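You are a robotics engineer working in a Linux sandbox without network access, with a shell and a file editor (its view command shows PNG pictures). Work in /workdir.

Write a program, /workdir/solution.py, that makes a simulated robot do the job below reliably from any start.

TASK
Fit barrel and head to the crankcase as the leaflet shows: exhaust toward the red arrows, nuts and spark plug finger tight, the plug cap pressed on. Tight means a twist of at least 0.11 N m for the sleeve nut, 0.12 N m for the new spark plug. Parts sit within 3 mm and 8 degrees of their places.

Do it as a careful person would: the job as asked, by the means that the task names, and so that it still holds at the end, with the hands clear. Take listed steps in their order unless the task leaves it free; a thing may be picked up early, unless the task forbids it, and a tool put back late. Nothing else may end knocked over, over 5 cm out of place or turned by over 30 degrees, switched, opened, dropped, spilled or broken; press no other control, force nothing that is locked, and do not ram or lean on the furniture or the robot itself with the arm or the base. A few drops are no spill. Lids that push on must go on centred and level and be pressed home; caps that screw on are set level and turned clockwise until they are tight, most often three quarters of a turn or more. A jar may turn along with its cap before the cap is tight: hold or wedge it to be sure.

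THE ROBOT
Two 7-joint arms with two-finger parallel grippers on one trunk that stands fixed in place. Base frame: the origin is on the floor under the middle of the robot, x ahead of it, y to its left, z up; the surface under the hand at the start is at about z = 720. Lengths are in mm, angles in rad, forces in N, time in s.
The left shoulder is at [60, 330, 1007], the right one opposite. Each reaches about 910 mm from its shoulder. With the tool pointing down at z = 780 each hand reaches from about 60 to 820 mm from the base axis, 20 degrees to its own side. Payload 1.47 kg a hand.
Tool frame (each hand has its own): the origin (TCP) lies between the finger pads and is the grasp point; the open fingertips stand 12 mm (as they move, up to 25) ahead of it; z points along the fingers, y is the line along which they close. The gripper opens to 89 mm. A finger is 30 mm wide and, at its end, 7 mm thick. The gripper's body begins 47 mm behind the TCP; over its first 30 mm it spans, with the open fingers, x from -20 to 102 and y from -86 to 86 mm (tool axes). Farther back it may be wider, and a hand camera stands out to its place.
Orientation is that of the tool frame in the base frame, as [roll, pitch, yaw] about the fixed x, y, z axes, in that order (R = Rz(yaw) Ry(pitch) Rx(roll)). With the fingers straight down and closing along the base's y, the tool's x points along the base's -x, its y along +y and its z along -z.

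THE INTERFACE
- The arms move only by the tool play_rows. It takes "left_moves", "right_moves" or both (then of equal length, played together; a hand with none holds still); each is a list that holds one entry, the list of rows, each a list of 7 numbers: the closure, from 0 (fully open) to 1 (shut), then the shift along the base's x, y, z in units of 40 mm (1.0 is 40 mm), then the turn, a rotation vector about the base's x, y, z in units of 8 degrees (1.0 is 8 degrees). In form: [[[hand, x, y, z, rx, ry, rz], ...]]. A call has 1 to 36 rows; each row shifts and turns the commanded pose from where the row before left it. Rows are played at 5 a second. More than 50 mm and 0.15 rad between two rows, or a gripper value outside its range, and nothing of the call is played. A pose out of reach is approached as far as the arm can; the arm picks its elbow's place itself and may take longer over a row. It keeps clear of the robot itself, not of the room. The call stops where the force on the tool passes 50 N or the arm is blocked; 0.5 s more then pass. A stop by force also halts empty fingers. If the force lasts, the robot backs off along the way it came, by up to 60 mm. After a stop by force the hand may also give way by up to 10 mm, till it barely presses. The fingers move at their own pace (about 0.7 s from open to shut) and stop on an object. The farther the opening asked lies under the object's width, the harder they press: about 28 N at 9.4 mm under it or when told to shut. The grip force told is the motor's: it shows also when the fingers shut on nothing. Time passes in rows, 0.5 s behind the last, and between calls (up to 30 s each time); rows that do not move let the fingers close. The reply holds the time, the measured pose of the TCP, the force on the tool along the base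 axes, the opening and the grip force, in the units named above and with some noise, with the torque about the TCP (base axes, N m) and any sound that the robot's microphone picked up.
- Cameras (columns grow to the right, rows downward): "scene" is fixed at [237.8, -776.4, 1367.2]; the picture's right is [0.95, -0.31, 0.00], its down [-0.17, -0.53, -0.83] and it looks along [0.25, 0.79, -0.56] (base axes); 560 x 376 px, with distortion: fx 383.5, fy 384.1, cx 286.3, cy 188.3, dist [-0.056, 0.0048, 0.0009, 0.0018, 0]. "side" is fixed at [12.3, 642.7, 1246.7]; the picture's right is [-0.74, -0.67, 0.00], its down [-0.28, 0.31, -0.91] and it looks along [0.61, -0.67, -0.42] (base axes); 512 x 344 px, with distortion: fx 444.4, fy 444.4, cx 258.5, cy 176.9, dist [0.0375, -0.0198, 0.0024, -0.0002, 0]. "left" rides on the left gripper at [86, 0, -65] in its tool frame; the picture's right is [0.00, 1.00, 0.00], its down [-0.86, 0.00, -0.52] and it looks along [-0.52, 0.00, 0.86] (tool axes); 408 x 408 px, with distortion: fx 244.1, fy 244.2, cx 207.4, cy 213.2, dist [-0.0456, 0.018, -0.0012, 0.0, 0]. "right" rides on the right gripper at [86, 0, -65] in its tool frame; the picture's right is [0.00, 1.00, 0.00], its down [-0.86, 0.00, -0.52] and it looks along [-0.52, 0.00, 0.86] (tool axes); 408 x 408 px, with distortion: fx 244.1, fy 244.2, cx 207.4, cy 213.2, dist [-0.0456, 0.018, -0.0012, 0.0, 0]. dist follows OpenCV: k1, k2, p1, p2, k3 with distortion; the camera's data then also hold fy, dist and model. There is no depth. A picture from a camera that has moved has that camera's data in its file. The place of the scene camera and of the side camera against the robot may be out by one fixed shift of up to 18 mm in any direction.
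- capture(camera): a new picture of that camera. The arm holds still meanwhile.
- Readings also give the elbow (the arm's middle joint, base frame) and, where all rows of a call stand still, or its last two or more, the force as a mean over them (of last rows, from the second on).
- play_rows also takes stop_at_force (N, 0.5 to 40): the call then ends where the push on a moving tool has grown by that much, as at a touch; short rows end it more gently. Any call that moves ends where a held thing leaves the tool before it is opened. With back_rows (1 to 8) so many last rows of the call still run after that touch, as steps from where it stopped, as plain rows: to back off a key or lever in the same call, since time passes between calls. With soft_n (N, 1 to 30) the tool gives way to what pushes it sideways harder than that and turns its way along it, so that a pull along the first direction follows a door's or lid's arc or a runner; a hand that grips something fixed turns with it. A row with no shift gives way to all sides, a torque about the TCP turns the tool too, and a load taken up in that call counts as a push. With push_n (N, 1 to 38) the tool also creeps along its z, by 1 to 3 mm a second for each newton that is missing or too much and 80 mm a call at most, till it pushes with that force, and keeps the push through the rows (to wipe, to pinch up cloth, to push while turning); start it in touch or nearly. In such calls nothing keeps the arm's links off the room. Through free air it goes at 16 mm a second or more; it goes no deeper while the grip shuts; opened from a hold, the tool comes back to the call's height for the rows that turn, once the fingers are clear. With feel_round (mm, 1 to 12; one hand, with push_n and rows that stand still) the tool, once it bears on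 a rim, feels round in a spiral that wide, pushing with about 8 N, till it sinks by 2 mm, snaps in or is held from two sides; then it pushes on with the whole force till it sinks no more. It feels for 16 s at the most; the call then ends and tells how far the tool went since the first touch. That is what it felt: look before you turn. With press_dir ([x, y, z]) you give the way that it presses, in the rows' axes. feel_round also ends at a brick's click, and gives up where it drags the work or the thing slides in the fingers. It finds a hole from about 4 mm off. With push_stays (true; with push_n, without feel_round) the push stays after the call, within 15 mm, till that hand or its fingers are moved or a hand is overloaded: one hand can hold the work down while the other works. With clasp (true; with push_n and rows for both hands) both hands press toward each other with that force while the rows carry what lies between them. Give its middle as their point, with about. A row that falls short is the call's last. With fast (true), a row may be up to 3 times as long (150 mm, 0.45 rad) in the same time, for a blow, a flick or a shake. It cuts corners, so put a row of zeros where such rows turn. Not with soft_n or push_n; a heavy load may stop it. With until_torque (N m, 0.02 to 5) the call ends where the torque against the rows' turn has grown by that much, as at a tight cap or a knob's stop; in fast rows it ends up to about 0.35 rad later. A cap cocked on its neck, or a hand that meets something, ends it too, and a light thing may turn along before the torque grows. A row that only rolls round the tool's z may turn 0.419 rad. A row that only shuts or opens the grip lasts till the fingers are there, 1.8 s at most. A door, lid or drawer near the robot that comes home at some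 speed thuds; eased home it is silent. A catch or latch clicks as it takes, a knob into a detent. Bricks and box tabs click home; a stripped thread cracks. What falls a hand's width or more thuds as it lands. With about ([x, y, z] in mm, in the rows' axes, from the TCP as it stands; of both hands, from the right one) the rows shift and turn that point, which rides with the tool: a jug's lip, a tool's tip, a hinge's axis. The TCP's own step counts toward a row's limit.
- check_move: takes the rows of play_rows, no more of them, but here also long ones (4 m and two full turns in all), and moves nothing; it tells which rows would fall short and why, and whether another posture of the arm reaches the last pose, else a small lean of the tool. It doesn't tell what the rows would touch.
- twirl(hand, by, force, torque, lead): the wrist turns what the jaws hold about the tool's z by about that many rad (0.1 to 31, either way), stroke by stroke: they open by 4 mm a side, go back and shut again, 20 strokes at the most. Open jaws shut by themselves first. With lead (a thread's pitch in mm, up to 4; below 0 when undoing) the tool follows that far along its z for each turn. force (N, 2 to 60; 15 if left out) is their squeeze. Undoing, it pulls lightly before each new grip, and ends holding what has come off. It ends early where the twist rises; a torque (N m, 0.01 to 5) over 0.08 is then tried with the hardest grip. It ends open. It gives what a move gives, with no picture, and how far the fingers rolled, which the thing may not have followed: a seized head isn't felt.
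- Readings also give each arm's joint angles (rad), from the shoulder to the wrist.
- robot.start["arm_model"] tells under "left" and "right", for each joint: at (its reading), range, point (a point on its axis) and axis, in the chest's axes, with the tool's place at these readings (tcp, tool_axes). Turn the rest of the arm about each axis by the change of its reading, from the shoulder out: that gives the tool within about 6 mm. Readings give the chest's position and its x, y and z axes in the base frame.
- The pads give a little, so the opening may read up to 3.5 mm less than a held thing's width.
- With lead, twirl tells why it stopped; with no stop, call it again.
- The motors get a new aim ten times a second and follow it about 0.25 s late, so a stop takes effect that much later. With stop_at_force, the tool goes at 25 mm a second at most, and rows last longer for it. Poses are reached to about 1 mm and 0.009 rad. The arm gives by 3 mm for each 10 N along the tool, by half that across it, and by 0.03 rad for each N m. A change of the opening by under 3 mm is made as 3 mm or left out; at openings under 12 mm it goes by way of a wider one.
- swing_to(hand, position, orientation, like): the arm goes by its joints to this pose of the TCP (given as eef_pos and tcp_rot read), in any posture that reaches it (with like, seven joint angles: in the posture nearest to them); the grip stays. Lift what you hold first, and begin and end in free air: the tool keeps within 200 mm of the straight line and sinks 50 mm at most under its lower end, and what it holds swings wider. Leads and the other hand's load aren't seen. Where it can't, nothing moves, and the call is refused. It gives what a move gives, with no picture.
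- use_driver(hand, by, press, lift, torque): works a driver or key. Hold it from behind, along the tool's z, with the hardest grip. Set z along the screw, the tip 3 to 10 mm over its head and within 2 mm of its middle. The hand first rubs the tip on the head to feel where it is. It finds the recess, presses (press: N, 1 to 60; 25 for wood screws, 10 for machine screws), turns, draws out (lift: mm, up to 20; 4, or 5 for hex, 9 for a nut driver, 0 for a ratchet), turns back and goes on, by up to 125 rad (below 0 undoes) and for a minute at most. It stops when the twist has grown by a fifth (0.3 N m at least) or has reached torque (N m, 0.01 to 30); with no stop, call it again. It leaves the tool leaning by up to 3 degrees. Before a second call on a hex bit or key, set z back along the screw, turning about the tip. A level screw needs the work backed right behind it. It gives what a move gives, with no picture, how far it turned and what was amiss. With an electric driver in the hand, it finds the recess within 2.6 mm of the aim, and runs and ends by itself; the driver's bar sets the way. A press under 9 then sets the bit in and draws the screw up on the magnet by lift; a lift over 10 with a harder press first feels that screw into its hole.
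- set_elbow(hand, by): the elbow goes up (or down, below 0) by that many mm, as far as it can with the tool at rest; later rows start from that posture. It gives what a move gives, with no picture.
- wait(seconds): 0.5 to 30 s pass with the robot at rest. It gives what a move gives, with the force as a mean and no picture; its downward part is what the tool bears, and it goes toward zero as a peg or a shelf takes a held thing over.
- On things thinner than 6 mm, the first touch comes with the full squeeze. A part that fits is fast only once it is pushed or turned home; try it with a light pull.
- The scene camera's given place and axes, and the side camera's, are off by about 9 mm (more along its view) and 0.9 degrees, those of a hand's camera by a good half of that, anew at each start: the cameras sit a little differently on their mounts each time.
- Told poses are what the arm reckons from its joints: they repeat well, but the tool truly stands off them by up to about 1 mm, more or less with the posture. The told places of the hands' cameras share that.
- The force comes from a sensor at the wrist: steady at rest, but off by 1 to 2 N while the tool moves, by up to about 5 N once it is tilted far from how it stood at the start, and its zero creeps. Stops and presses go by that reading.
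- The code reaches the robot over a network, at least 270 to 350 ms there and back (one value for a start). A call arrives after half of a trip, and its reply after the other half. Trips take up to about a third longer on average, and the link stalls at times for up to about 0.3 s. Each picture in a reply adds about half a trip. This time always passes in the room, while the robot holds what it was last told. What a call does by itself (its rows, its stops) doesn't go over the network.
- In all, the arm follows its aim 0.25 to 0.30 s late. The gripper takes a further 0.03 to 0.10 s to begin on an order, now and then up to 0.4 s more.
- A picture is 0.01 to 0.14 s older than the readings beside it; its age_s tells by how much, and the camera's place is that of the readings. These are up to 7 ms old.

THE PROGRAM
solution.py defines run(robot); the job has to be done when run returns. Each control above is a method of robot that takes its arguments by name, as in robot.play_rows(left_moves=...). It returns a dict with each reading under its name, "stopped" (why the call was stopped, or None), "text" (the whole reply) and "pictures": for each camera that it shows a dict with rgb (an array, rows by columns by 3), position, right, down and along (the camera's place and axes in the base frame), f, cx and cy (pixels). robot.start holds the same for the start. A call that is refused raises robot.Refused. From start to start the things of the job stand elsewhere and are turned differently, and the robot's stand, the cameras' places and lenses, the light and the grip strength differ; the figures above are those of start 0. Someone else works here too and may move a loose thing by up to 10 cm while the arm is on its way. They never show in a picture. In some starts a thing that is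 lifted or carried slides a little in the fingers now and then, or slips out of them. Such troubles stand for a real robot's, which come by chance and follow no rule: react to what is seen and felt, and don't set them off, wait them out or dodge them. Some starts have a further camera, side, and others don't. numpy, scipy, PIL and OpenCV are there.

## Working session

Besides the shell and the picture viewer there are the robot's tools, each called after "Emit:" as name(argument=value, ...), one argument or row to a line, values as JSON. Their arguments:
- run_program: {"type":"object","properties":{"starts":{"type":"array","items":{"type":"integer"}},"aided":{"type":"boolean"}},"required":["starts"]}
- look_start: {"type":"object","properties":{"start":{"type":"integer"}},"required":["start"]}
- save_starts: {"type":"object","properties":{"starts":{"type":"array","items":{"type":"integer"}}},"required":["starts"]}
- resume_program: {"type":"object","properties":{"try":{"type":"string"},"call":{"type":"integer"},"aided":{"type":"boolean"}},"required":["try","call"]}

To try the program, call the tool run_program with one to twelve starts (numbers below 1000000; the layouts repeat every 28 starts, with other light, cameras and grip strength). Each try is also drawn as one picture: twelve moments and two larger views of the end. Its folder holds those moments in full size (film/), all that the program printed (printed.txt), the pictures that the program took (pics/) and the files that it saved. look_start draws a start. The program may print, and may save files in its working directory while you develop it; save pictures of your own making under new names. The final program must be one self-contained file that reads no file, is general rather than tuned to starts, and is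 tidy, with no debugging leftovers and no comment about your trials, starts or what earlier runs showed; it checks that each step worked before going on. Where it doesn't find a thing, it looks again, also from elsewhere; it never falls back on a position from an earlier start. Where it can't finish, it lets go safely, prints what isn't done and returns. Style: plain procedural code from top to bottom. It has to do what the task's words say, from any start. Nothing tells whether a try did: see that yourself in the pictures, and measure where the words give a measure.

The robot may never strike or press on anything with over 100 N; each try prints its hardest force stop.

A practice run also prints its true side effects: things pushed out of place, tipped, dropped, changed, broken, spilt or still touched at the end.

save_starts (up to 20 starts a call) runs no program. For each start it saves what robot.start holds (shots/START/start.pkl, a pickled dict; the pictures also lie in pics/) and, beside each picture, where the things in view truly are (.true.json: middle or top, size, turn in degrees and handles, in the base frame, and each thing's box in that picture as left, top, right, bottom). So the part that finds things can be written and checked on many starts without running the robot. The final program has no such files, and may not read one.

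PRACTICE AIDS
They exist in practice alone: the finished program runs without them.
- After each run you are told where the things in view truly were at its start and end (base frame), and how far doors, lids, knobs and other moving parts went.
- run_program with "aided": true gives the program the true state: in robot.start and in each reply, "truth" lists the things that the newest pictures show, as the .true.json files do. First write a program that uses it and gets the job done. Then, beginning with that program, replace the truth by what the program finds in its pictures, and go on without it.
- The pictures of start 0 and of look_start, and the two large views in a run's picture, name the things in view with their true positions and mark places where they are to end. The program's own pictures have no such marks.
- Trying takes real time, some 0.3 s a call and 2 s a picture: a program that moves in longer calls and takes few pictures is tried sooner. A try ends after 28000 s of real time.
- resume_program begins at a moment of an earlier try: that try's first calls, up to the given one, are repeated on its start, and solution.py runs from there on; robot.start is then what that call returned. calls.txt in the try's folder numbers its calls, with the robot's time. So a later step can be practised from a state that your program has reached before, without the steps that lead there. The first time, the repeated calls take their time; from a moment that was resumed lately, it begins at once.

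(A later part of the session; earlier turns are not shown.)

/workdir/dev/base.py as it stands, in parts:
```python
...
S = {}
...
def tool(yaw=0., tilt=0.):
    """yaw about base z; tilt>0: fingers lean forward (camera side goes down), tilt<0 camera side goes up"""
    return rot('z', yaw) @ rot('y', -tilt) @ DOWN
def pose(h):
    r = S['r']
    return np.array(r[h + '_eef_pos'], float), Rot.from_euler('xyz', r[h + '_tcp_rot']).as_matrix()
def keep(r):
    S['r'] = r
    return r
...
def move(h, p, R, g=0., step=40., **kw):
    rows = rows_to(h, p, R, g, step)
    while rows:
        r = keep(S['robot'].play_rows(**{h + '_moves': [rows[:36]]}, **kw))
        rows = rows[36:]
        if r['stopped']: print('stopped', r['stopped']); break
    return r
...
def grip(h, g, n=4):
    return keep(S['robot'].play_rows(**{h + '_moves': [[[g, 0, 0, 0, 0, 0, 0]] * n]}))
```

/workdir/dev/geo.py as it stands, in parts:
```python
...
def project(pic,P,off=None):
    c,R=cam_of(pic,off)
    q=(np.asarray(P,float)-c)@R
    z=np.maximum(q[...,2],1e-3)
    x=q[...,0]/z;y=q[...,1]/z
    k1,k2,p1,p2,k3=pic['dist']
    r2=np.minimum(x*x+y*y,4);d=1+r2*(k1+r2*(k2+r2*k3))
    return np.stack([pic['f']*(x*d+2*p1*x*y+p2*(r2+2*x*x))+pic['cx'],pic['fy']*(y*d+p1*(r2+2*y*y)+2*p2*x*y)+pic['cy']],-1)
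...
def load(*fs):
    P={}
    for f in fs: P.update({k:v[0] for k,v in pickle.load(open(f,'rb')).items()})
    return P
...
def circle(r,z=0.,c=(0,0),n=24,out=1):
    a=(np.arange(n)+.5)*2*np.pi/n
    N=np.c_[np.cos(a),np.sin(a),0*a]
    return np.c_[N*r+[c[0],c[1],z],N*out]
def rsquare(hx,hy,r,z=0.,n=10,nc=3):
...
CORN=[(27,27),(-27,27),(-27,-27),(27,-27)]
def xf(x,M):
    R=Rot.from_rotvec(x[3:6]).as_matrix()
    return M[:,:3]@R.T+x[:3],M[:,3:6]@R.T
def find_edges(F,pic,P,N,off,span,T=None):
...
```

View /tmp/a.png

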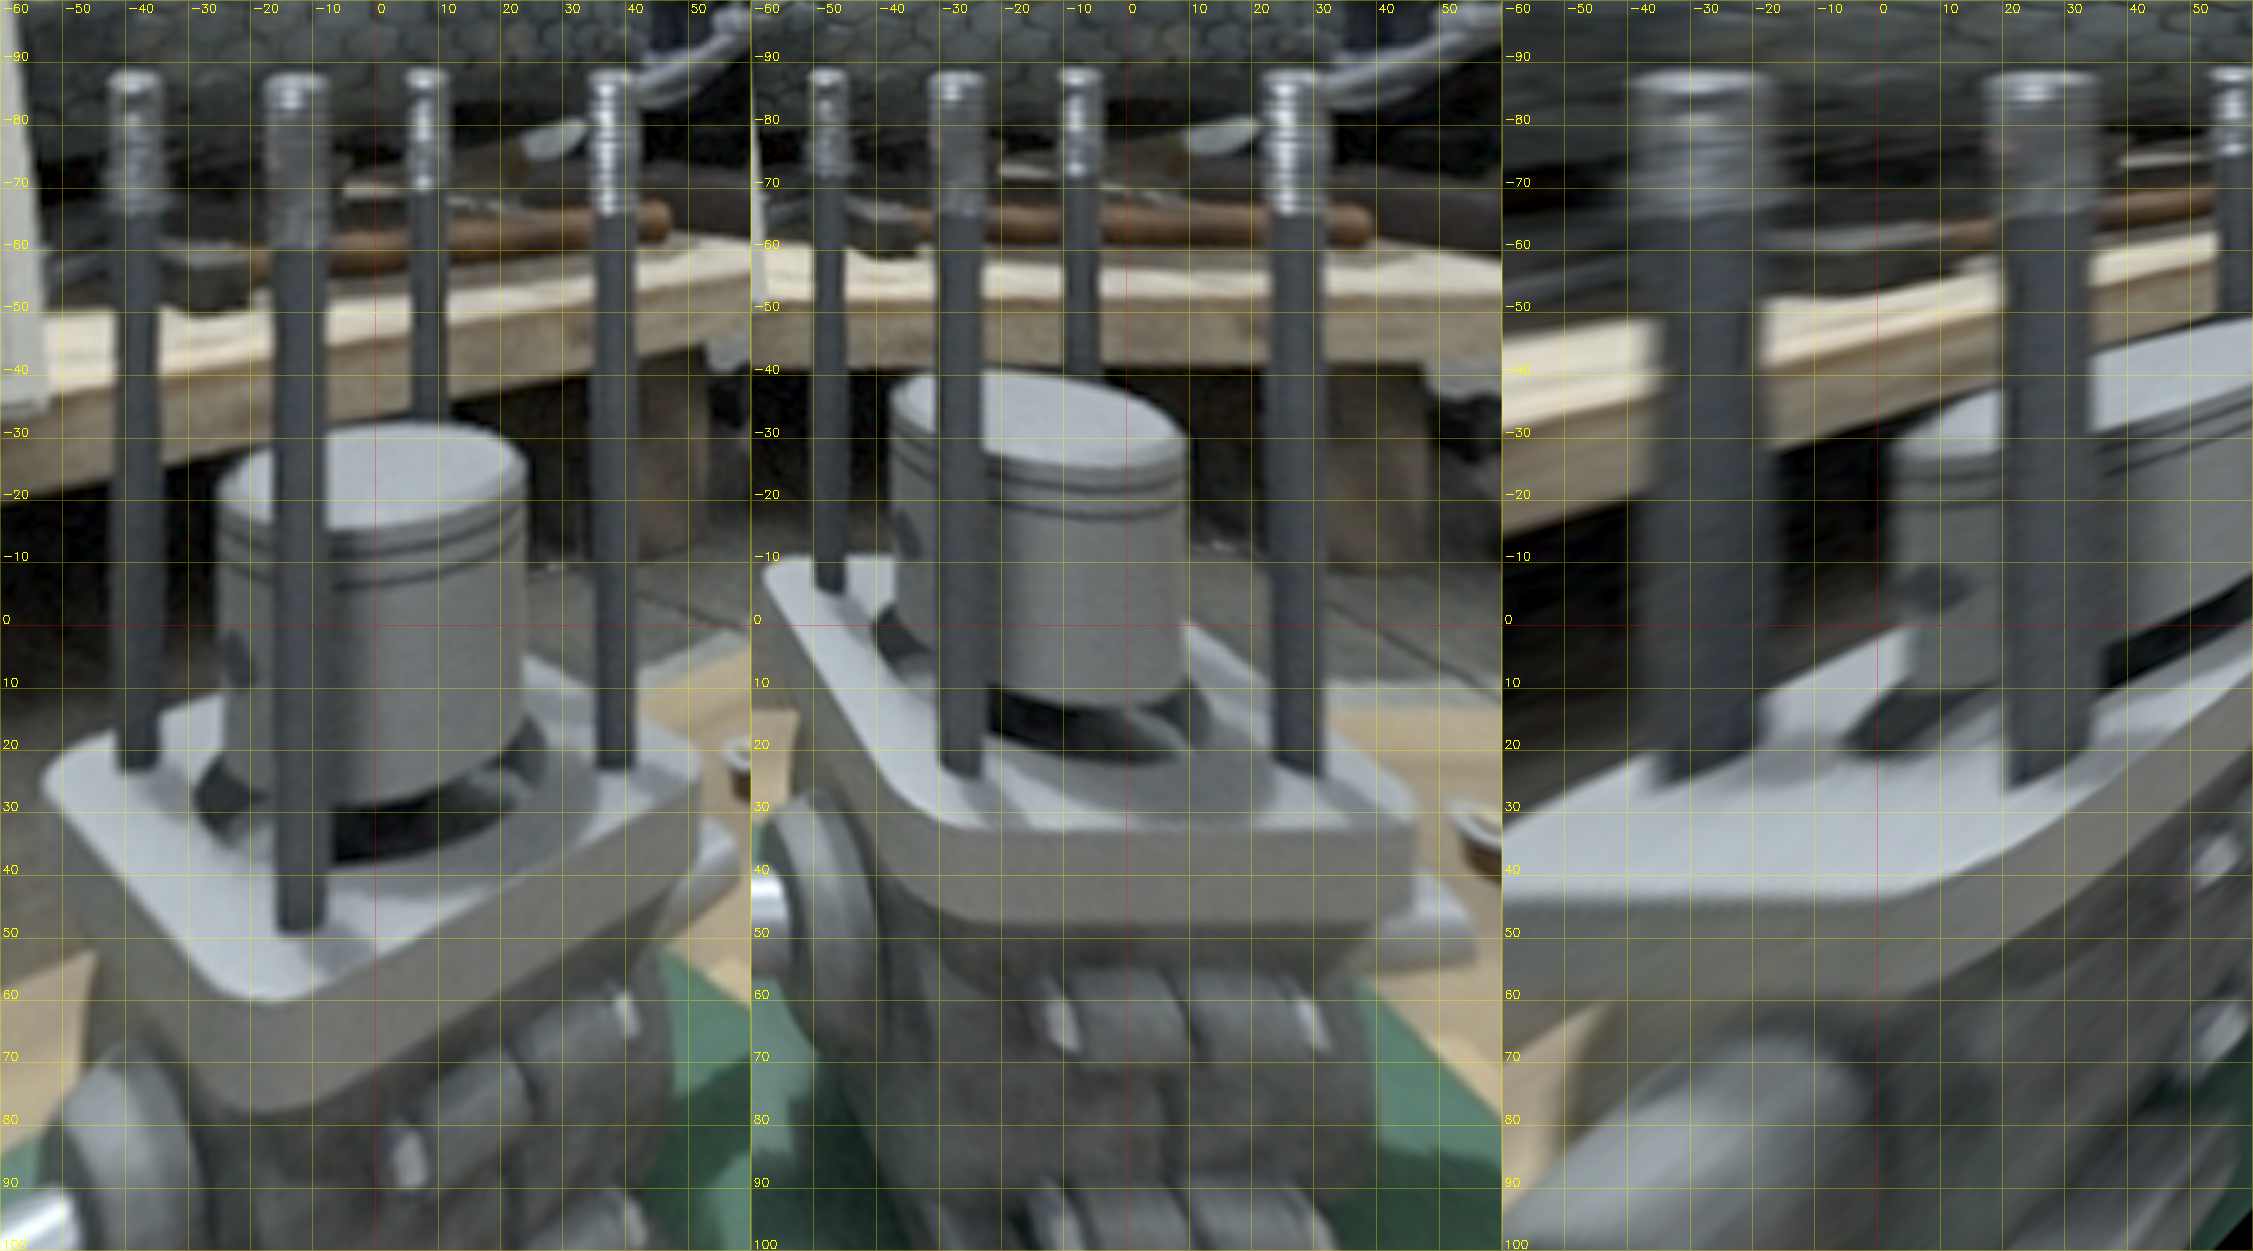

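View /tmp/b.png

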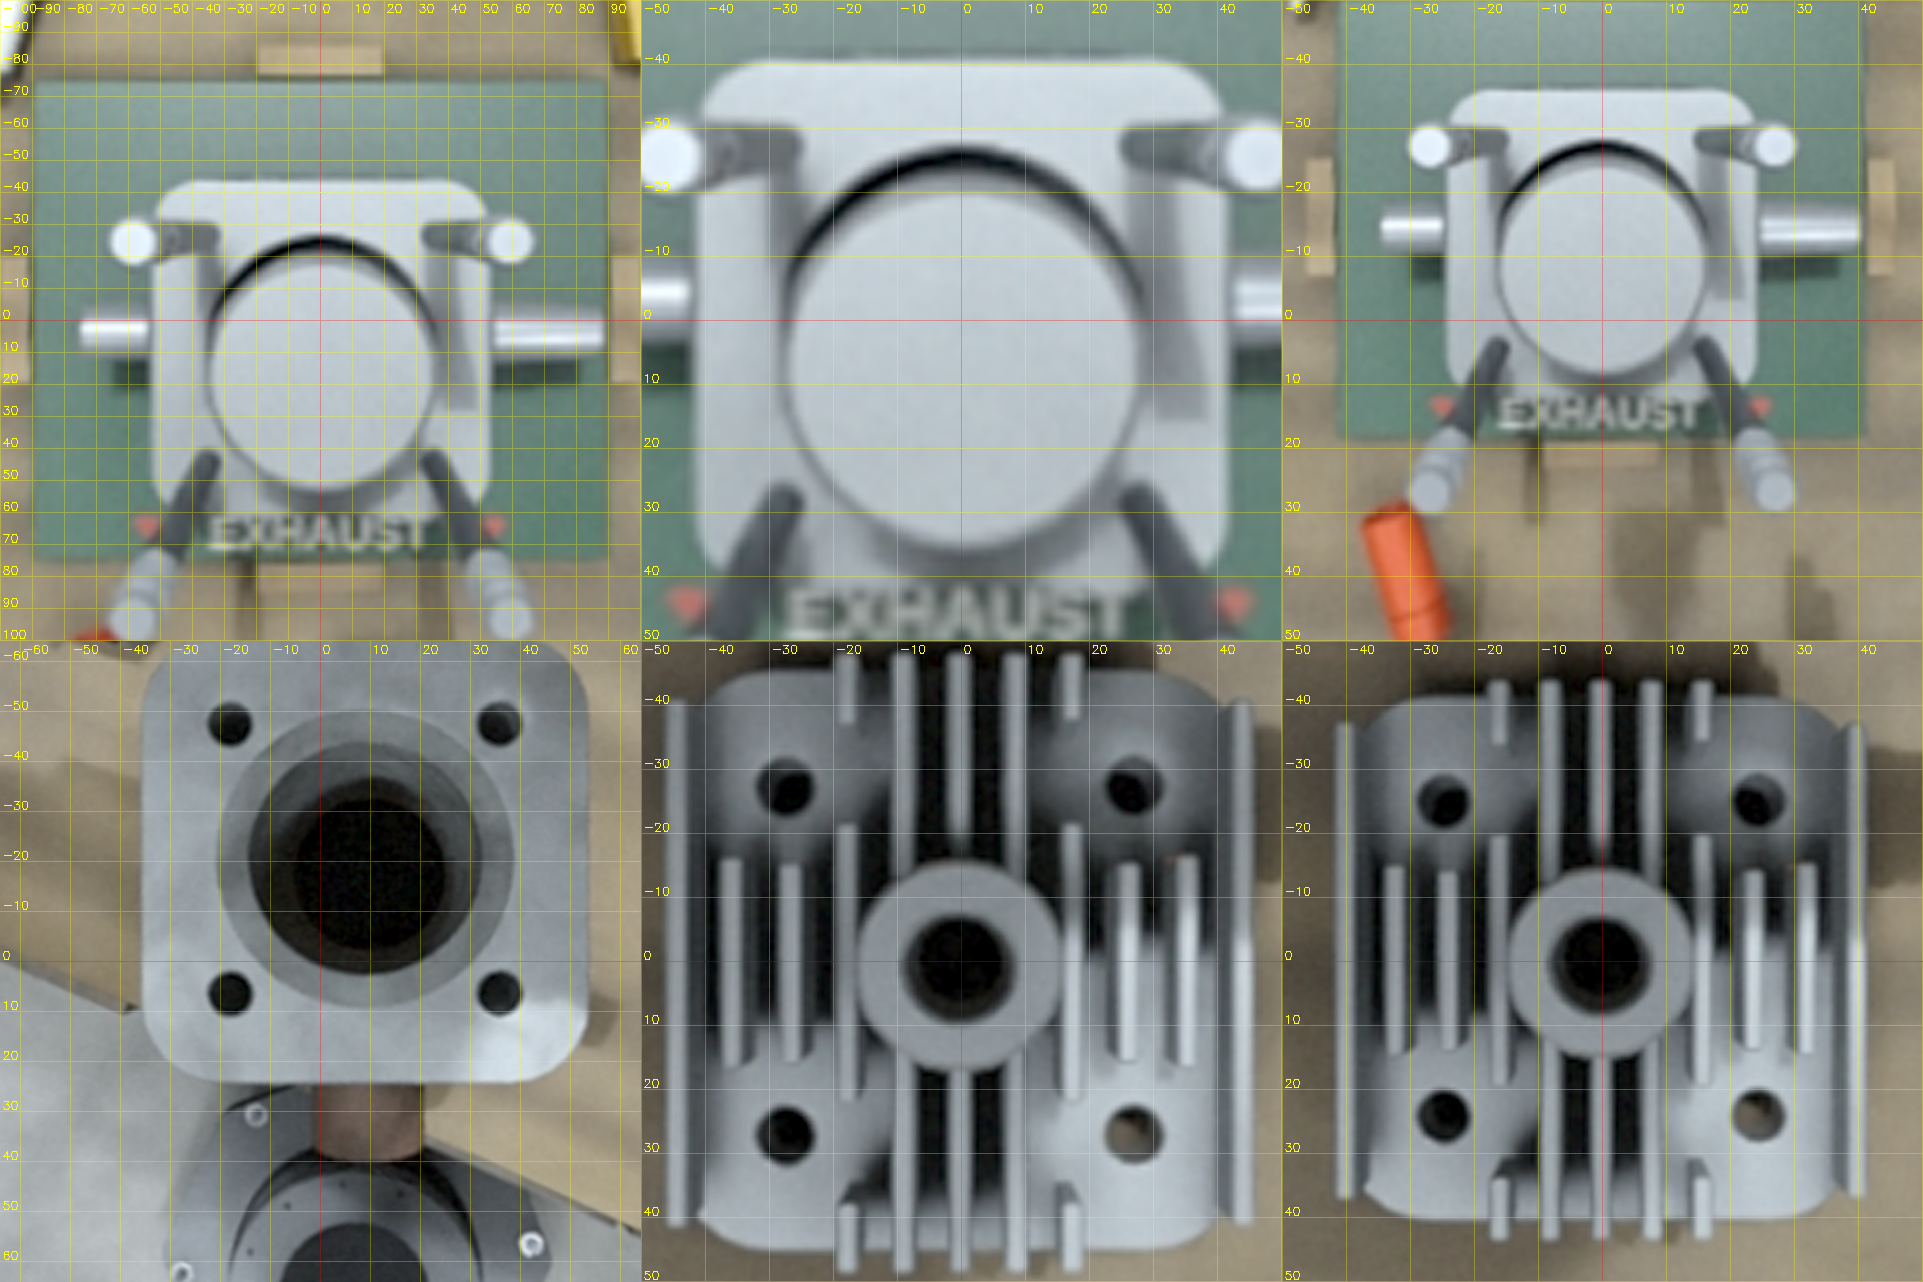

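```bash
cd /workdir; cat dev/base.py > solution.py; cat >> solution.py <<'EOF'

def run(robot):
    S['robot'] = robot; S['r'] = robot.start
    h='left'
    move(h,[500,250,1000],tool(90,0))
    move(h,[543,50,980],tool(180,-10))
    acc=np.zeros(3); p0=pose(h)[0]
    def steps(ds,g=0,**kw):
        r=keep(robot.play_rows(left_moves=[[[g,d[0]/40,d[1]/40,d[2]/40,0,0,0] for d in ds]],**kw))
        acc[:]+=np.sum(ds,0)
        print(acc.round(2),(np.array(r['left_eef_pos'])-p0-acc).round(1),r['left_tcp_rot'],r['left_joint angles'],r['stopped'])
    for i in range(12): steps([(0.25,0,0)])
    for i in range(12): steps([(0,0.25,0)])
    print('bounce')
    for i in range(8): steps([(0,0,8),(0,0,0),(0.25,0,-8),(0,0,0)])
    print('bounce same')
    for i in range(4): steps([(0,0,8),(0,0,0),(0,0,-8),(0,0,0)])
    print('slow')
    for i in range(8): steps([(0,0,-1)]*3)
    print('stopforce')
    for i in range(4): steps([(0,0,3)],stop_at_force=5)
    # finger reach
    move(h,[520,150,900],tool(180,0))
    move(h,[520,150,790],tool(180,0))
    for g in (0,0.1,0.5,0.8,1):
        grip(h,g)
        r=keep(robot.play_rows(left_moves=[[[g,0,0,-2/40,0,0,0]]*25],stop_at_force=3))
        print(g,r['left_gripper_width'],r['left_eef_pos'],r['left_contact_force'],r['stopped'],r['clock'])
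        if g==0: print(r['text'])
        r=keep(robot.play_rows(left_moves=[[[g,0,0,0,0,0,0]]*3]))
        print('   ',r['left_eef_pos'],r['left_contact_force'],r['stopped'])
        r=keep(robot.play_rows(left_moves=[[[g,0,0,20/40,0,0,0]]]))
        print('   ',r['left_eef_pos'],r['left_contact_force'],r['stopped'])
EOF
```

```text
(no output)
```

Emit:
run_program(
  starts=[0],
)

```text
start 0: the program ran to its end; ended at 109 s after 72 calls; force stops 0; side effects: none; picture: runs/007_start0/film.png
truly, at the start (base frame, mm): base gasket middle [613.0, 160.0, 745.0], turned -90.0 degrees; cylinder barrel middle [404.0, 154.0, 773.0], turned -66.0 degrees; head gasket middle [613.0, 275.0, 745.0], turned -90.0 degrees; finned head middle [493.0, 290.0, 751.0], turned -90.0 degrees; washer middle [613.0, -185.0, 743.0], turned -90.0 degrees; washer middle [613.0, -235.0, 743.0], turned -90.0 degrees; washer middle [613.0, -285.0, 743.0], turned -90.0 degrees; washer middle [613.0, -335.0, 743.0], turned -90.0 degrees; sleeve nut middle [389.0, -192.0, 739.0], turned -153.0 degrees; sleeve nut middle [516.0, -165.0, 739.0], turned -55.0 degrees; sleeve nut middle [528.0, -404.0, 739.0], turned 65.0 degrees; sleeve nut middle [641.0, -124.0, 739.0], turned -85.0 degrees; new spark plug middle [646.0, 70.0, 742.0], turned 164.0 degrees; plug cap middle [419.0, 38.0, 742.0], turned -164.0 degrees; crankcase middle [543.0, -25.0, 835.0], turned -90.0 degrees
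truly, at the end (base frame, mm): base gasket middle [613.0, 160.0, 745.0], turned -90.0 degrees; cylinder barrel middle [404.0, 154.0, 773.0], turned -66.0 degrees; head gasket middle [613.0, 275.0, 745.0], turned -90.0 degrees; finned head middle [493.0, 290.0, 751.0], turned -90.0 degrees; washer middle [613.0, -185.0, 743.0], turned -90.0 degrees; washer middle [613.0, -235.0, 743.0], turned -90.0 degrees; washer middle [613.0, -285.0, 743.0], turned -90.0 degrees; washer middle [613.0, -335.0, 743.0], turned -90.0 degrees; sleeve nut middle [389.0, -192.0, 739.0], turned -153.0 degrees; sleeve nut middle [516.0, -165.0, 739.0], turned -56.0 degrees; sleeve nut middle [528.0, -404.0, 739.0], turned 65.0 degrees; sleeve nut middle [641.0, -124.0, 739.0], turned -85.0 degrees; new spark plug middle [646.0, 70.0, 742.0], turned 164.0 degrees; plug cap middle [418.0, 40.0, 742.0], turned 107.0 degrees; crankcase middle [543.0, -25.0, 835.0], turned -90.0 degrees; engine board middle [513.0, -25.0, 734.0], turned -90.0 degrees
963, 0.579] None
0 88.8 [520.1, 150.8, 744.2] [0.2, 0.3, 0.3] stopped in row 25 (left hand): the force on the tool changed by as much as was asked; the commanded pose now lies on the row's line, as far along as the tool got 77.1
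clock: 77.1
left_eef_pos: [520.1, 150.8, 744.2]
left_tcp_rot: [-3.14, 0.004, 0.0]
left_contact_force: [0.2, 0.3, 0.3]
left_wrist_torque: [-0.04, 0.05, 0.0]
left_gripper_width: 88.8
left_grip_force: 0.0
left_joint angles: [0.592, 0.471, -0.216, 2.142, 0.187, 0.55, 0.239]
left_elbow: [215.2, 240.0, 1245.0]
right_eef_pos: [350.7, -173.9, 1141.6]
right_tcp_rot: [-3.14, 0.0, -3.142]
right_contact_force: [0.2, 0.4, 0.5]
right_wrist_torque: [-0.06, 0.01, 0.0]
right_gripper_width: 88.8
right_grip_force: 0.0
right_joint angles: [1.119, -0.527, -0.426, 1.974, -0.211, 1.655, -2.414]
right_elbow: [32.9, -435.0, 1284.0]
left joints allow a turn about the tool's z of: [4.189, -3.316]
chest position: [-0.1, -0.1, 1006.9]
chest axes: [[1.0, 0.0, 0.0], [0.0, 1.0, 0.0], [0.0, 0.0, 1.0]]
stopped in row 25 (left hand): the force on the tool changed by as much as was asked; the commanded pose now lies on the row's line, as far along as the tool got
    [520.2, 150.6, 744.2] [0.3, 0.2, 0.1] None
    [519.6, 150.6, 764.8] [0.1, 0.0, -0.1] None
0.1 80.0 [520.5, 150.6, 748.0] [-0.3, 0.3, 0.4] stopped in row 11 (left hand): the force on the tool changed by as much as was asked; the commanded pose now lies on the row's line, as far along as the tool got 84.3
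    [520.5, 150.4, 748.0] [-0.1, 0.3, 0.6] None
    [520.9, 151.2, 767.2] [0.1, 0.1, 0.2] None
0.5 44.0 [520.2, 150.9, 755.7] [0.1, 0.1, 0.5] stopped in row 8 (left hand): the force on the tool changed by as much as was asked; the commanded pose now lies on the row's line, as far along as the tool got 91.4
    [520.2, 150.7, 755.7] [0.0, 0.3, 0.4] None
    [519.9, 150.8, 776.2] [-0.1, 0.3, -0.4] None
0.8 17.9 [520.0, 150.8, 757.3] [0.2, 0.2, 0.7] stopped in row 11 (left hand): the force on the tool changed by as much as was asked; the commanded pose now lies on the row's line, as far along as the tool got 99.1
    [520.1, 150.8, 757.3] [0.1, 0.6, 0.3] None
    [520.1, 150.3, 777.0] [0.1, 0.2, 0.0] None
1 0.0 [520.4, 150.9, 756.3] [0.1, 0.3, 0.5] stopped in row 12 (left hand): the force on the tool changed by as much as was asked; the commanded pose now lies on the row's line, as far along as the tool got 106.6
    [520.5, 150.8, 756.3] [0.2, 0.2, 0.1] None
    [520.3, 150.6, 776.4] [-0.1, 0.6, 0.2] None
```

```bash
cd /workdir; cat runs/007_start0/printed.txt | cut -c1-200
```

```text
[0.25 0.   0.  ] [-0.6  0.1 -0.4] [-3.138, -0.174, -0.003] [0.726, 0.182, -0.18, 1.824, -0.073, 0.993, 0.585] None
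[0.5 0.  0. ] [-0.8  0.1 -0.4] [-3.138, -0.174, -0.003] [0.728, 0.182, -0.18, 1.824, -0.073, 0.993, 0.585] None
[0.75 0.   0.  ] [-1.1  0.1 -0.4] [-3.138, -0.174, -0.003] [0.728, 0.182, -0.18, 1.824, -0.073, 0.993, 0.585] None
[1. 0. 0.] [-0.5 -0.4 -0.5] [-3.138, -0.173, -0.003] [0.726, 0.185, -0.18, 1.82, -0.072, 0.995, 0.583] None
[1.25 0.   0.  ] [-0.8 -0.5 -0.3] [-3.138, -0.174, -0.003] [0.726, 0.185, -0.18, 1.82, -0.073, 0.995, 0.583] None
[1.5 0.  0. ] [-0.9 -0.5 -0.3] [-3.138, -0.174, -0.003] [0.726, 0.185, -0.18, 1.82, -0.073, 0.995, 0.583] None
[1.75 0.   0.  ] [-1.2 -0.5 -0.3] [-3.138, -0.174, -0.003] [0.726, 0.185, -0.18, 1.82, -0.073, 0.995, 0.583] None
[2. 0. 0.] [-1.   0.8 -0.5] [-3.138, -0.174, -0.003] [0.724, 0.183, -0.182, 1.822, -0.072, 0.995, 0.581] None
[2.25 0.   0.  ] [-0.4  0.5 -0.6] [-3.138, -0.173, -0.003] [0.724, 0.187, -0.182, 1.817, -0.072, 0.995, 0.581] None
[2.5 0.  0. ] [-0.6  0.4 -0.4] [-3.138, -0.174, -0.003] [0.724, 0.187, -0.182, 1.817, -0.072, 0.995, 0.581] None
[2.75 0.   0.  ] [-0.9  0.4 -0.4] [-3.138, -0.174, -0.003] [0.724, 0.187, -0.182, 1.817, -0.072, 0.995, 0.581] None
[3. 0. 0.] [-1.1  0.4 -0.4] [-3.138, -0.174, -0.003] [0.724, 0.187, -0.182, 1.817, -0.072, 0.995, 0.581] None
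[3.   0.25 0.  ] [-1.1  0.1 -0.4] [-3.138, -0.174, -0.003] [0.724, 0.187, -0.182, 1.817, -0.072, 0.995, 0.581] None
[3.  0.5 0. ] [-1.1 -0.1 -0.4] [-3.138, -0.174, -0.003] [0.724, 0.187, -0.182, 1.817, -0.072, 0.995, 0.581] None
[3.   0.75 0.  ] [-1.1 -0.4 -0.4] [-3.138, -0.174, -0.003] [0.724, 0.187, -0.182, 1.817, -0.072, 0.995, 0.581] None
[3. 1. 0.] [-0.9  0.6 -0.4] [-3.138, -0.174, -0.003] [0.723, 0.187, -0.182, 1.819, -0.072, 0.995, 0.579] None
[3.   1.25 0.  ] [-0.9  0.2 -0.4] [-3.138, -0.174, -0.003] [0.723, 0.187, -0.182, 1.819, -0.072, 0.995, 0.579] None
[3.  1.5 0. ] [-0.9  0.  -0.4] [-3.138, -0.174, -0.003] [0.723, 0.187, -0.182, 1.819, -0.072, 0.995, 0.579] None
[3.   1.75 0.  ] [-0.9 -0.2 -0.4] [-3.138, -0.174, -0.003] [0.723, 0.187, -0.182, 1.819, -0.072, 0.995, 0.579] None
[3. 2. 0.] [-0.9 -0.5 -0.4] [-3.138, -0.174, -0.003] [0.723, 0.187, -0.182, 1.819, -0.072, 0.995, 0.579] None
[3.   2.25 0.  ] [-0.8  0.1 -0.3] [-3.138, -0.174, -0.003] [0.723, 0.185, -0.182, 1.819, -0.072, 0.995, 0.576] None
[3.  2.5 0. ] [-0.8 -0.2 -0.2] [-3.138, -0.174, -0.003] [0.723, 0.185, -0.182, 1.82, -0.072, 0.995, 0.578] None
[3.   2.75 0.  ] [-0.8 -0.4 -0.2] [-3.138, -0.174, -0.003] [0.723, 0.185, -0.182, 1.82, -0.072, 0.995, 0.578] None
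[3. 3. 0.] [-0.8 -0.7 -0.2] [-3.138, -0.174, -0.003] [0.723, 0.185, -0.182, 1.82, -0.072, 0.995, 0.578] None
bounce
[3.25 3.   0.  ] [-1.4 -0.5 -0.4] [-3.138, -0.173, -0.003] [0.721, 0.185, -0.18, 1.82, -0.072, 0.993, 0.578] None
[3.5 3.  0. ] [-1.3 -0.7 -0.3] [-3.138, -0.173, -0.003] [0.719, 0.185, -0.178, 1.819, -0.072, 0.995, 0.578] None
[3.75 3.   0.  ] [-1.2 -0.8  0. ] [-3.138, -0.173, -0.003] [0.717, 0.187, -0.176, 1.817, -0.072, 0.995, 0.578] None
[4. 3. 0.] [-1.7 -0.4 -0.4] [-3.138, -0.173, -0.003] [0.716, 0.185, -0.175, 1.82, -0.072, 0.993, 0.578] None
[4.25 3.   0.  ] [-1.8 -0.4 -0.4] [-3.138, -0.173, -0.003] [0.714, 0.185, -0.173, 1.819, -0.073, 0.995, 0.578] None
[4.5 3.  0. ] [-1.3 -0.8 -0.2] [-3.138, -0.173, -0.003] [0.712, 0.187, -0.171, 1.815, -0.073, 0.997, 0.578] None
[4.75 3.   0.  ] [-1.1  0.2 -0.3] [-3.138, -0.173, -0.003] [0.709, 0.187, -0.171, 1.817, -0.073, 0.995, 0.576] None
[5. 3. 0.] [-1.7  0.  -0.1] [-3.138, -0.173, -0.003] [0.709, 0.187, -0.169, 1.817, -0.073, 0.995, 0.576] None
bounce same
[5. 3. 0.] [-1.5 -0.3 -0.3] [-3.138, -0.173, -0.003] [0.707, 0.188, -0.168, 1.815, -0.073, 0.995, 0.578] None
[5. 3. 0.] [-1.1 -0.5 -0.2] [-3.138, -0.173, -0.003] [0.705, 0.188, -0.166, 1.813, -0.073, 0.997, 0.578] None
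[5. 3. 0.] [-2.1 -0.3 -0.7] [-3.138, -0.173, -0.003] [0.703, 0.187, -0.164, 1.819, -0.075, 0.995, 0.578] None
[5. 3. 0.] [-1.8 -0.4 -0.5] [-3.138, -0.173, -0.003] [0.702, 0.187, -0.162, 1.817, -0.075, 0.995, 0.578] None
slow
[ 5.  3. -3.] [-1.7 -0.7 -0.8] [-3.138, -0.173, -0.003] [0.702, 0.19, -0.161, 1.822, -0.075, 0.986, 0.579] None
[ 5.  3. -6.] [-1.4 -0.7 -0.7] [-3.138, -0.174, -0.003] [0.702, 0.194, -0.161, 1.827, -0.075, 0.977, 0.579] None
[ 5.  3. -9.] [-1.2 -0.9  0.1] [-3.138, -0.174, -0.003] [0.702, 0.195, -0.161, 1.831, -0.075, 0.972, 0.579] None
[  5.   3. -12.] [-1.  -0.1 -0.1] [-3.138, -0.173, -0.003] [0.7, 0.197, -0.161, 1.838, -0.075, 0.963, 0.579] None
[  5.   3. -15.] [-1.1 -0.1 -0.7] [-3.138, -0.173, -0.003] [0.7, 0.201, -0.161, 1.843, -0.075, 0.955, 0.579] None
[  5.   3. -18.] [-1.1 -0.3 -0.2] [-3.138, -0.174, -0.003] [0.698, 0.202, -0.161, 1.848, -0.075, 0.948, 0.579] None
[  5.   3. -21.] [-1.  -0.3  0.1] [-3.138, -0.174, -0.003] [0.698, 0.206, -0.161, 1.852, -0.075, 0.941, 0.581] None
[  5.   3. -24.] [-1.1 -0.3 -0.5] [-3.138, -0.173, -0.003] [0.698, 0.208, -0.159, 1.859, -0.075, 0.932, 0.581] None
stopforce
[  5.   3. -21.] [-0.9 -0.4 -0.1] [-3.138, -0.174, -0.003] [0.698, 0.204, -0.159, 1.854, -0.075, 0.939, 0.581] None
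[  5.   3. -18.] [-1.1 -0.3 -0.1] [-3.138, -0.174, -0.003] [0.698, 0.202, -0.159, 1.848, -0.075, 0.948, 0.581] None
[  5.   3. -15.] [-1.1 -0.3 -0.1] [-3.138, -0.174, -0.003] [0.698, 0.199, -0.159, 1.843, -0.075, 0.955, 0.579] None
[  5.   3. -12.] [-1.1 -0.5 -0.1] [-3.138, -0.174, -0.003] [0.698, 0.197, -0.159, 1.838, -0.075, 0.963, 0.579] None
0 88.8 [520.1, 150.8, 744.2] [0.2, 0.3, 0.3] stopped in row 25 (left hand): the force on the tool changed by as much as was asked; the commanded pose now lies on the row's line, as far along as the to
clock: 77.1
left_eef_pos: [520.1, 150.8, 744.2]
left_tcp_rot: [-3.14, 0.004, 0.0]
left_contact_force: [0.2, 0.3, 0.3]
left_wrist_torque: [-0.04, 0.05, 0.0]
left_gripper_width: 88.8
left_grip_force: 0.0
left_joint angles: [0.592, 0.471, -0.216, 2.142, 0.187, 0.55, 0.239]
left_elbow: [215.2, 240.0, 1245.0]
right_eef_pos: [350.7, -173.9, 1141.6]
right_tcp_rot: [-3.14, 0.0, -3.142]
right_contact_force: [0.2, 0.4, 0.5]
right_wrist_torque: [-0.06, 0.01, 0.0]
right_gripper_width: 88.8
right_grip_force: 0.0
right_joint angles: [1.119, -0.527, -0.426, 1.974, -0.211, 1.655, -2.414]
right_elbow: [32.9, -435.0, 1284.0]
left joints allow a turn about the tool's z of: [4.189, -3.316]
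chest position: [-0.1, -0.1, 1006.9]
chest axes: [[1.0, 0.0, 0.0], [0.0, 1.0, 0.0], [0.0, 0.0, 1.0]]
stopped in row 25 (left hand): the force on the tool changed by as much as was asked; the commanded pose now lies on the row's line, as far along as the tool got
    [520.2, 150.6, 744.2] [0.3, 0.2, 0.1] None
    [519.6, 150.6, 764.8] [0.1, 0.0, -0.1] None
0.1 80.0 [520.5, 150.6, 748.0] [-0.3, 0.3, 0.4] stopped in row 11 (left hand): the force on the tool changed by as much as was asked; the commanded pose now lies on the row's line, as far along as the
    [520.5, 150.4, 748.0] [-0.1, 0.3, 0.6] None
    [520.9, 151.2, 767.2] [0.1, 0.1, 0.2] None
0.5 44.0 [520.2, 150.9, 755.7] [0.1, 0.1, 0.5] stopped in row 8 (left hand): the force on the tool changed by as much as was asked; the commanded pose now lies on the row's line, as far along as the t
    [520.2, 150.7, 755.7] [0.0, 0.3, 0.4] None
    [519.9, 150.8, 776.2] [-0.1, 0.3, -0.4] None
0.8 17.9 [520.0, 150.8, 757.3] [0.2, 0.2, 0.7] stopped in row 11 (left hand): the force on the tool changed by as much as was asked; the commanded pose now lies on the row's line, as far along as the 
    [520.1, 150.8, 757.3] [0.1, 0.6, 0.3] None
    [520.1, 150.3, 777.0] [0.1, 0.2, 0.0] None
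1 0.0 [520.4, 150.9, 756.3] [0.1, 0.3, 0.5] stopped in row 12 (left hand): the force on the tool changed by as much as was asked; the commanded pose now lies on the row's line, as far along as the too
    [520.5, 150.8, 756.3] [0.2, 0.2, 0.1] None
    [520.3, 150.6, 776.4] [-0.1, 0.6, 0.2] None
```

```bash
cd /workdir; cat > dev/lib.py <<'EOF'
import sys; sys.path.insert(0,'/workdir/dev')
import os,time,pickle
from geo import *
S={'cmd':{},'g':{'left':0.,'right':0.},'pics':{}}
def rot(axis, deg): return Rot.from_euler(axis, deg, degrees=True).as_matrix()
DOWN=np.diag([1.,-1.,-1.])
def tool(yaw=0.,tilt=0.):
    """camera on the side that yaw points to; tilt>0 leans the fingers that way"""
    return rot('z',yaw)@rot('y',-tilt)@DOWN
def tip(w): return 12.2-42.04+np.sqrt(55**2-(w/2-8.935)**2)
def clo(w): return float(np.clip(1-w/88.8,0,1))
def pose(h):
    r=S['r'];return np.array(r[h+'_eef_pos'],float),Rot.from_euler('xyz',r[h+'_tcp_rot']).as_matrix()
def init(robot):
    S['robot']=robot;S['r']=robot.start
    if 'left_eef_pos' not in S['r']: S['r']=robot.wait(seconds=0.5)
    for h in('left','right'):
        S['cmd'][h]=pose(h);S['g'][h]=clo(S['r'][h+'_gripper_width']) if S['r'][h+'_grip_force']<5 else 1.
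def play(h,steps,**kw):
    rows=[[float(g),*map(float,np.array(d)/40),*map(float,np.degrees(w)/8)] for g,d,w in steps]
    r=S['r']=S['robot'].play_rows(**{h+'_moves':[rows]},**kw)
    p,R=S['cmd'][h]
    for g,d,w in steps: p=p+d;R=Rot.from_rotvec(w).as_matrix()@R
    S['g'][h]=steps[-1][0]
    pm,Rm=pose(h)
    if r['stopped'] or np.linalg.norm(pm-p)>4 or set(kw)&{'about','push_n','soft_n'}: p,R=pm,Rm
    S['cmd'][h]=(p,R)
    return r
def move(h,p,R=None,w=None,step=40.,ang=0.14,hold=0,**kw):
    p0,R0=S['cmd'][h]
    if R is None:R=R0
    g=S['g'][h] if w is None else clo(w)
    d=np.array(p,float)-p0;v=Rot.from_matrix(R@R0.T).as_rotvec()
    n=int(max(1,np.ceil(np.linalg.norm(d)/step),np.ceil(np.linalg.norm(v)/ang)))
    st=[(g,d/n,v/n)]*n+[(g,d*0,v*0)]*hold
    while st:
        r=play(h,st[:36],**kw);st=st[36:]
        if r['stopped']:break
    return r
def shift(h,d,**kw): return move(h,S['cmd'][h][0]+np.array(d,float),**kw)
def grip(h,w,n=2): return play(h,[(clo(w),np.zeros(3),np.zeros(3))]*n)
def fine(h,p,R,tol=0.3,pt=(0,0,0),n=12):
    goal=np.array(p)+R@np.array(pt,float)
    move(h,p,R)
    for i in range(n):
        pm,Rm=pose(h);e=goal-pm-Rm@np.array(pt,float)
        if np.hypot(*e[:2])<tol and abs(e[2])<0.7:break
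        shift(h,e*0.7+np.random.normal(0,0.1,3))
    print('fine',i,e.round(2))
def snap(cam,name):
    pic=S['robot'].capture(camera=cam)['pictures'][cam]
    S['pics'][name]=(pic,{k:v for k,v in S['r'].items() if k!='pictures'})
    pickle.dump(S['pics'],open('pics.pkl','wb'))
    return pic
def look_pose(target,dist,R):
    return np.array(target,float)-R@np.array([-0.517,0,0.856])*dist-R@np.array([86.,0,-65])
def say(h,tag=''):
    r=S['r'];print(tag,r['clock'],r[h+'_eef_pos'],'F',r[h+'_contact_force'],'T',r[h+'_wrist_torque'],'w',r[h+'_gripper_width'],r[h+'_grip_force'],(r['stopped'] or '')[:90],{k:v for k,v in r.items() if 'sound' in k or 'heard' in k})
def extra():
    print('  |',' / '.join(l for l in S['r']['text'].split('\n') if not l.startswith(('left_','right_','clock','chest','left joints','right joints'))))
def truth(*names):
    r=S['robot'].capture(camera='scene')
    t=r.get('truth',[]); t=t['things'] if isinstance(t,dict) else t
    for a in t:
        if any(n in a['name'] for n in names): print('   TRUE',a['name'],a['centre'],a['yaw'],a['tilt'],a['foot_top_z'])
def fit(pics,M,x0,off,spans=(8,5,3,2,2),dof=(0,1,2,3,4,5),prior=None):
    x=np.array(x0,float);dof=list(dof)
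    for span in spans:
        E=[]
        for pic in pics:
            F=np.sqrt(pic['rgb'].astype(np.float32).mean(2))
            e,n,g=find_edges(F,pic,*xf(x,M),off,span)
            E.append((pic,e,n,g>0.3*np.percentile(g,70)+1e-6))
        def res(y):
            z=x.copy();z[dof]=y;P=xf(z,M)[0]
            return np.concatenate([((project(pic,P,off)-e)*n).sum(1)[ok] for pic,e,n,ok in E])
        s=least_squares(res,x[dof],loss='cauchy',f_scale=span/8,x_scale='jac');x[dof]=s.x
    return x,np.median(np.abs(s.fun)),(np.abs(s.fun)<0.5).sum()/len(M)/len(pics)
def holes(r,z=0.): return np.vstack([circle(r,z,c,n=14,out=-1) for c in CORN])
BARREL=np.vstack([rsquare(44.9,44.9,16),circle(23.4,n=40,out=-1),holes(4.3)])
EOF
cat > solution.py <<'EOF'
import sys; sys.path.insert(0,'/workdir/dev')
from lib import *
def run(robot):
    init(robot)
    off=np.load('/workdir/dev/off0_left.npy')
    h='left'
    move('right',[400,-250,1050],tool(270,0))
    R=tool(60,80); move('right',[420,-250,1000],tool(0,30)); move('right',look_pose([543,-25,920],230,R),R); say('right')
    move(h,[500,250,1000],tool(270,0))
    R=tool(0,15)
    G=np.array([613.0,161.1,744.5]); C=np.array([543,-23.7,0])
    gp=np.array([0,0,tip(80)-6])
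    move(h,G-R@gp+[0,0,100],R)
    fine(h,G-R@gp+[0,0,20],R)
    fine(h,G-R@gp,R)
    p,Rm=pose(h); inh=Rm.T@(G-p)
    grip(h,74);say(h,'grip')
    shift(h,[0,0,20],step=10);say(h,'lift');snap(h,'g_hold');truth('base')
    move(h,G-R@gp+[0,0,220],R)
    fine(h,C+[0,0,943]-R@inh,R,pt=inh);say(h,'hover')
    snap(h,'g_hover');snap('right','g_hover_r');truth('base','crank')
    shift(h,[0,0,-15],step=1,stop_at_force=3);say(h,'in');extra()
    snap(h,'g_in');snap('right','g_in_r')
    if not S['r']['stopped']:
        shift(h,[0,0,-50],step=3,stop_at_force=4);say(h,'down');extra()
    snap(h,'g_down');snap('right','g_down_r');truth('base','crank')
    grip(h,88.8,4);say(h,'open');extra()
    snap(h,'g_open');snap('right','g_open_r');truth('base','crank')
    shift(h,[0,0,100],step=15);say(h)
    B=np.array([415.2,160.3,815])
    R=tool(24,10)
    move(h,look_pose(B,160,R)+[0,0,100],R)
    move(h,look_pose(B,160,R),R)
    x,m,f=fit([snap(h,'b_look')],BARREL,[*B,0,0,np.radians(24)],off,dof=(0,1,2,5));print(x,m,f)
    Rb=Rot.from_rotvec(x[3:]).as_matrix();R=Rb@tool(0,10)
    W=x[:3]+Rb@[0,30.5,0]
    gp=np.array([0,0,tip(28)-24])
    move(h,W-R@gp+[0,0,40],R,w=48)
    move(h,W-R@gp,R,step=5,stop_at_force=5);say(h,'in bore')
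    grip(h,0,4);say(h,'grip');snap(h,'b_grip')
    shift(h,[0,0,20],step=4,hold=3);say(h,'lift');extra()
    x[2]+=20
    x,m,f=fit([snap(h,'b_lift')],BARREL,x,off);print(x[:3],np.degrees(x[3:]),m,f);truth('barrel')
    p,Rm=pose(h);inh=Rm.T@(x[:3]-p);Rin=Rm.T@Rot.from_rotvec(x[3:]).as_matrix()
    shift(h,[0,0,200],step=20)
    R=Rin.T
    move(h,C+[0,0,938+83+6]-R@inh,R,step=15);say(h,'hover')
    x,m,f=fit([snap(h,'b_hover')],BARREL,[*(C+[0,0,938+83+6]),0,0,0],off);print(x[:3],np.degrees(x[3:]),m,f);truth('barrel')
    p,Rm=pose(h);inh=Rm.T@(x[:3]-p);Rin=Rm.T@Rot.from_rotvec(x[3:]).as_matrix();R=Rin.T
    fine(h,C+[0,0,938+83+3]-R@inh,R,pt=inh);snap('right','b_hover_r')
    for i in range(12):
        shift(h,[0,0,-10],step=2,stop_at_force=8);say(h,'down')
        if S['r']['stopped']:break
    snap(h,'b_down');snap('right','b_down_r');truth('barrel','base','crank')
EOF
```

```text
(no output)
```

Emit:
run_program(
  starts=[0],
  aided=true,
)

```text
start 0: the program ran to its end; ended at 121 s after 90 calls; force stops 0; side effects: te barrel is still touched; picture: runs/008_start0/film.png
truly, at the start (base frame, mm): base gasket middle [613.0, 160.0, 745.0], turned -90.0 degrees; cylinder barrel middle [404.0, 154.0, 773.0], turned -66.0 degrees; head gasket middle [613.0, 275.0, 745.0], turned -90.0 degrees; finned head middle [493.0, 290.0, 751.0], turned -90.0 degrees; washer middle [613.0, -185.0, 743.0], turned -90.0 degrees; washer middle [613.0, -235.0, 743.0], turned -90.0 degrees; washer middle [613.0, -285.0, 743.0], turned -90.0 degrees; washer middle [613.0, -335.0, 743.0], turned -90.0 degrees; sleeve nut middle [389.0, -192.0, 739.0], turned -153.0 degrees; sleeve nut middle [516.0, -165.0, 739.0], turned -55.0 degrees; sleeve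 nut middle [528.0, -404.0, 739.0], turned 65.0 degrees; sleeve nut middle [641.0, -124.0, 739.0], turned -85.0 degrees; new spark plug middle [646.0, 70.0, 742.0], turned 164.0 degrees; plug cap middle [419.0, 38.0, 742.0], turned -164.0 degrees; crankcase middle [543.0, -25.0, 835.0], turned -90.0 degrees
truly, at the end (base frame, mm): base gasket middle [543.0, -25.0, 829.0], turned -90.0 degrees; cylinder barrel middle [531.0, -25.0, 863.0], turned -90.0 degrees; head gasket middle [613.0, 275.0, 745.0], turned -90.0 degrees; finned head middle [493.0, 290.0, 751.0], turned -90.0 degrees; washer middle [613.0, -185.0, 743.0], turned -90.0 degrees; washer middle [613.0, -235.0, 743.0], turned -90.0 degrees; washer middle [613.0, -285.0, 743.0], turned -90.0 degrees; washer middle [613.0, -335.0, 743.0], turned -90.0 degrees; sleeve nut middle [389.0, -192.0, 739.0], turned -143.0 degrees; sleeve nut middle [516.0, -165.0, 739.0], turned -50.0 degrees; sleeve nut middle [528.0, -404.0, 739.0], turned 56.0 degrees; sleeve nut middle [641.0, -124.0, 739.0], turned -75.0 degrees; new spark plug middle [646.0, 70.0, 742.0], turned 164.0 degrees; plug cap middle [418.0, 40.0, 742.0], turned 107.0 degrees; crankcase middle [543.0, -25.0, 835.0], turned -90.0 degrees; engine board middle [513.0, -25.0, 734.0], turned -90.0 degrees
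5.0, 835.0] -90.0 0 [732.0, 938.0]
open 69.7 [540.8, -23.9, 897.6] F [-0.1, 0.0, -0.3] T [0.01, -0.01, 0.0] w 88.8 0.1  {}
  | 
   TRUE base gasket [542.0, -25.0, 829.0] -90.0 0 [828.0, 829.0]
   TRUE crankcase [543.0, -25.0, 835.0] -90.0 0 [732.0, 938.0]
 73.3 [540.3, -24.4, 997.7] F [0.1, -0.1, -0.2] T [0.02, 0.01, -0.01] w 88.8 0.1  {}
[4.15075413e+02 1.59713908e+02 8.14342227e+02 0.00000000e+00
 0.00000000e+00 4.19989804e-01] 0.10437101736963204 0.8513513513513513
in bore 81.1 [402.2, 186.6, 814.9] F [0.2, 0.1, 0.0] T [-0.02, 0.03, 0.0] w 48.8 0.1  {}
grip 82.9 [402.1, 186.5, 815.0] F [-1.4, -0.6, 0.3] T [0.02, 0.07, -0.06] w 28.0 28.3  {}
lift 85.8 [401.6, 186.9, 835.3] F [-0.1, 0.1, -6.8] T [0.17, 0.09, -0.01] w 27.5 28.0  {}
  | 
[415.36589116 158.18399141 830.99744688] [ 3.57683248 -7.89359774 26.5596626 ] 0.23297612679015095 0.6283783783783784
   TRUE cylinder barrel [409.0, 155.0, 788.0] -63.0 9 [738.0, 839.0]
hover 93.9 [544.9, 7.7, 1030.7] F [-0.2, 0.0, -6.2] T [0.21, -0.07, 0.0] w 27.5 28.5  {}
[ 542.99610987  -24.65703335 1026.63140371] [-0.36669276  0.12058422  0.30321523] 0.2245990124452704 0.527027027027027
   TRUE cylinder barrel [530.0, -26.0, 986.0] -90.0 0 [944.0, 1027.0]
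fine 1 [-0.16  0.03  0.43]
down 99.3 [544.4, 8.2, 1017.8] F [-0.1, 0.0, -6.3] T [0.23, -0.02, 0.0] w 27.5 28.0  {}
down 101.2 [545.1, 8.7, 1007.4] F [0.3, 0.0, -6.6] T [0.23, 0.04, -0.01] w 27.5 27.2  {}
down 103.0 [545.2, 8.4, 997.7] F [0.1, 0.0, -6.6] T [0.16, 0.01, -0.01] w 27.5 27.9  {}
down 104.8 [545.4, 8.5, 987.9] F [0.3, -0.3, -6.8] T [0.21, 0.03, -0.01] w 27.5 27.9  {}
down 106.7 [544.6, 8.6, 978.1] F [0.1, -0.6, -6.1] T [0.2, 0.0, -0.02] w 27.5 27.7  {}
down 108.5 [544.9, 8.7, 967.7] F [-0.2, -0.7, -6.7] T [0.21, -0.06, -0.02] w 27.5 27.7  {}
down 110.4 [545.2, 8.8, 958.2] F [-0.5, -0.1, -6.5] T [0.22, -0.02, -0.03] w 27.5 27.6  {}
down 112.2 [545.1, 8.4, 947.2] F [-0.1, -0.6, -6.7] T [0.19, -0.01, 0.0] w 27.5 28.2  {}
down 114.0 [545.2, 8.3, 937.8] F [-0.1, -0.2, -6.3] T [0.17, -0.01, 0.0] w 27.5 27.7  {}
down 115.9 [544.7, 8.5, 927.3] F [0.1, -0.5, -6.5] T [0.18, 0.0, 0.0] w 27.2 28.1  {}
down 117.7 [545.1, 8.6, 917.5] F [0.5, -0.5, -6.6] T [0.18, 0.05, 0.01] w 27.2 28.1  {}
down 119.6 [545.0, 8.3, 907.6] F [-0.1, -0.6, -6.6] T [0.14, -0.04, 0.0] w 27.2 28.0  {}
   TRUE base gasket [543.0, -25.0, 829.0] -90.0 0 [828.0, 829.0]
   TRUE cylinder barrel [531.0, -25.0, 863.0] -90.0 0 [821.0, 905.0]
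   TRUE crankcase [543.0, -25.0, 835.0] -90.0 0 [732.0, 938.0]
```

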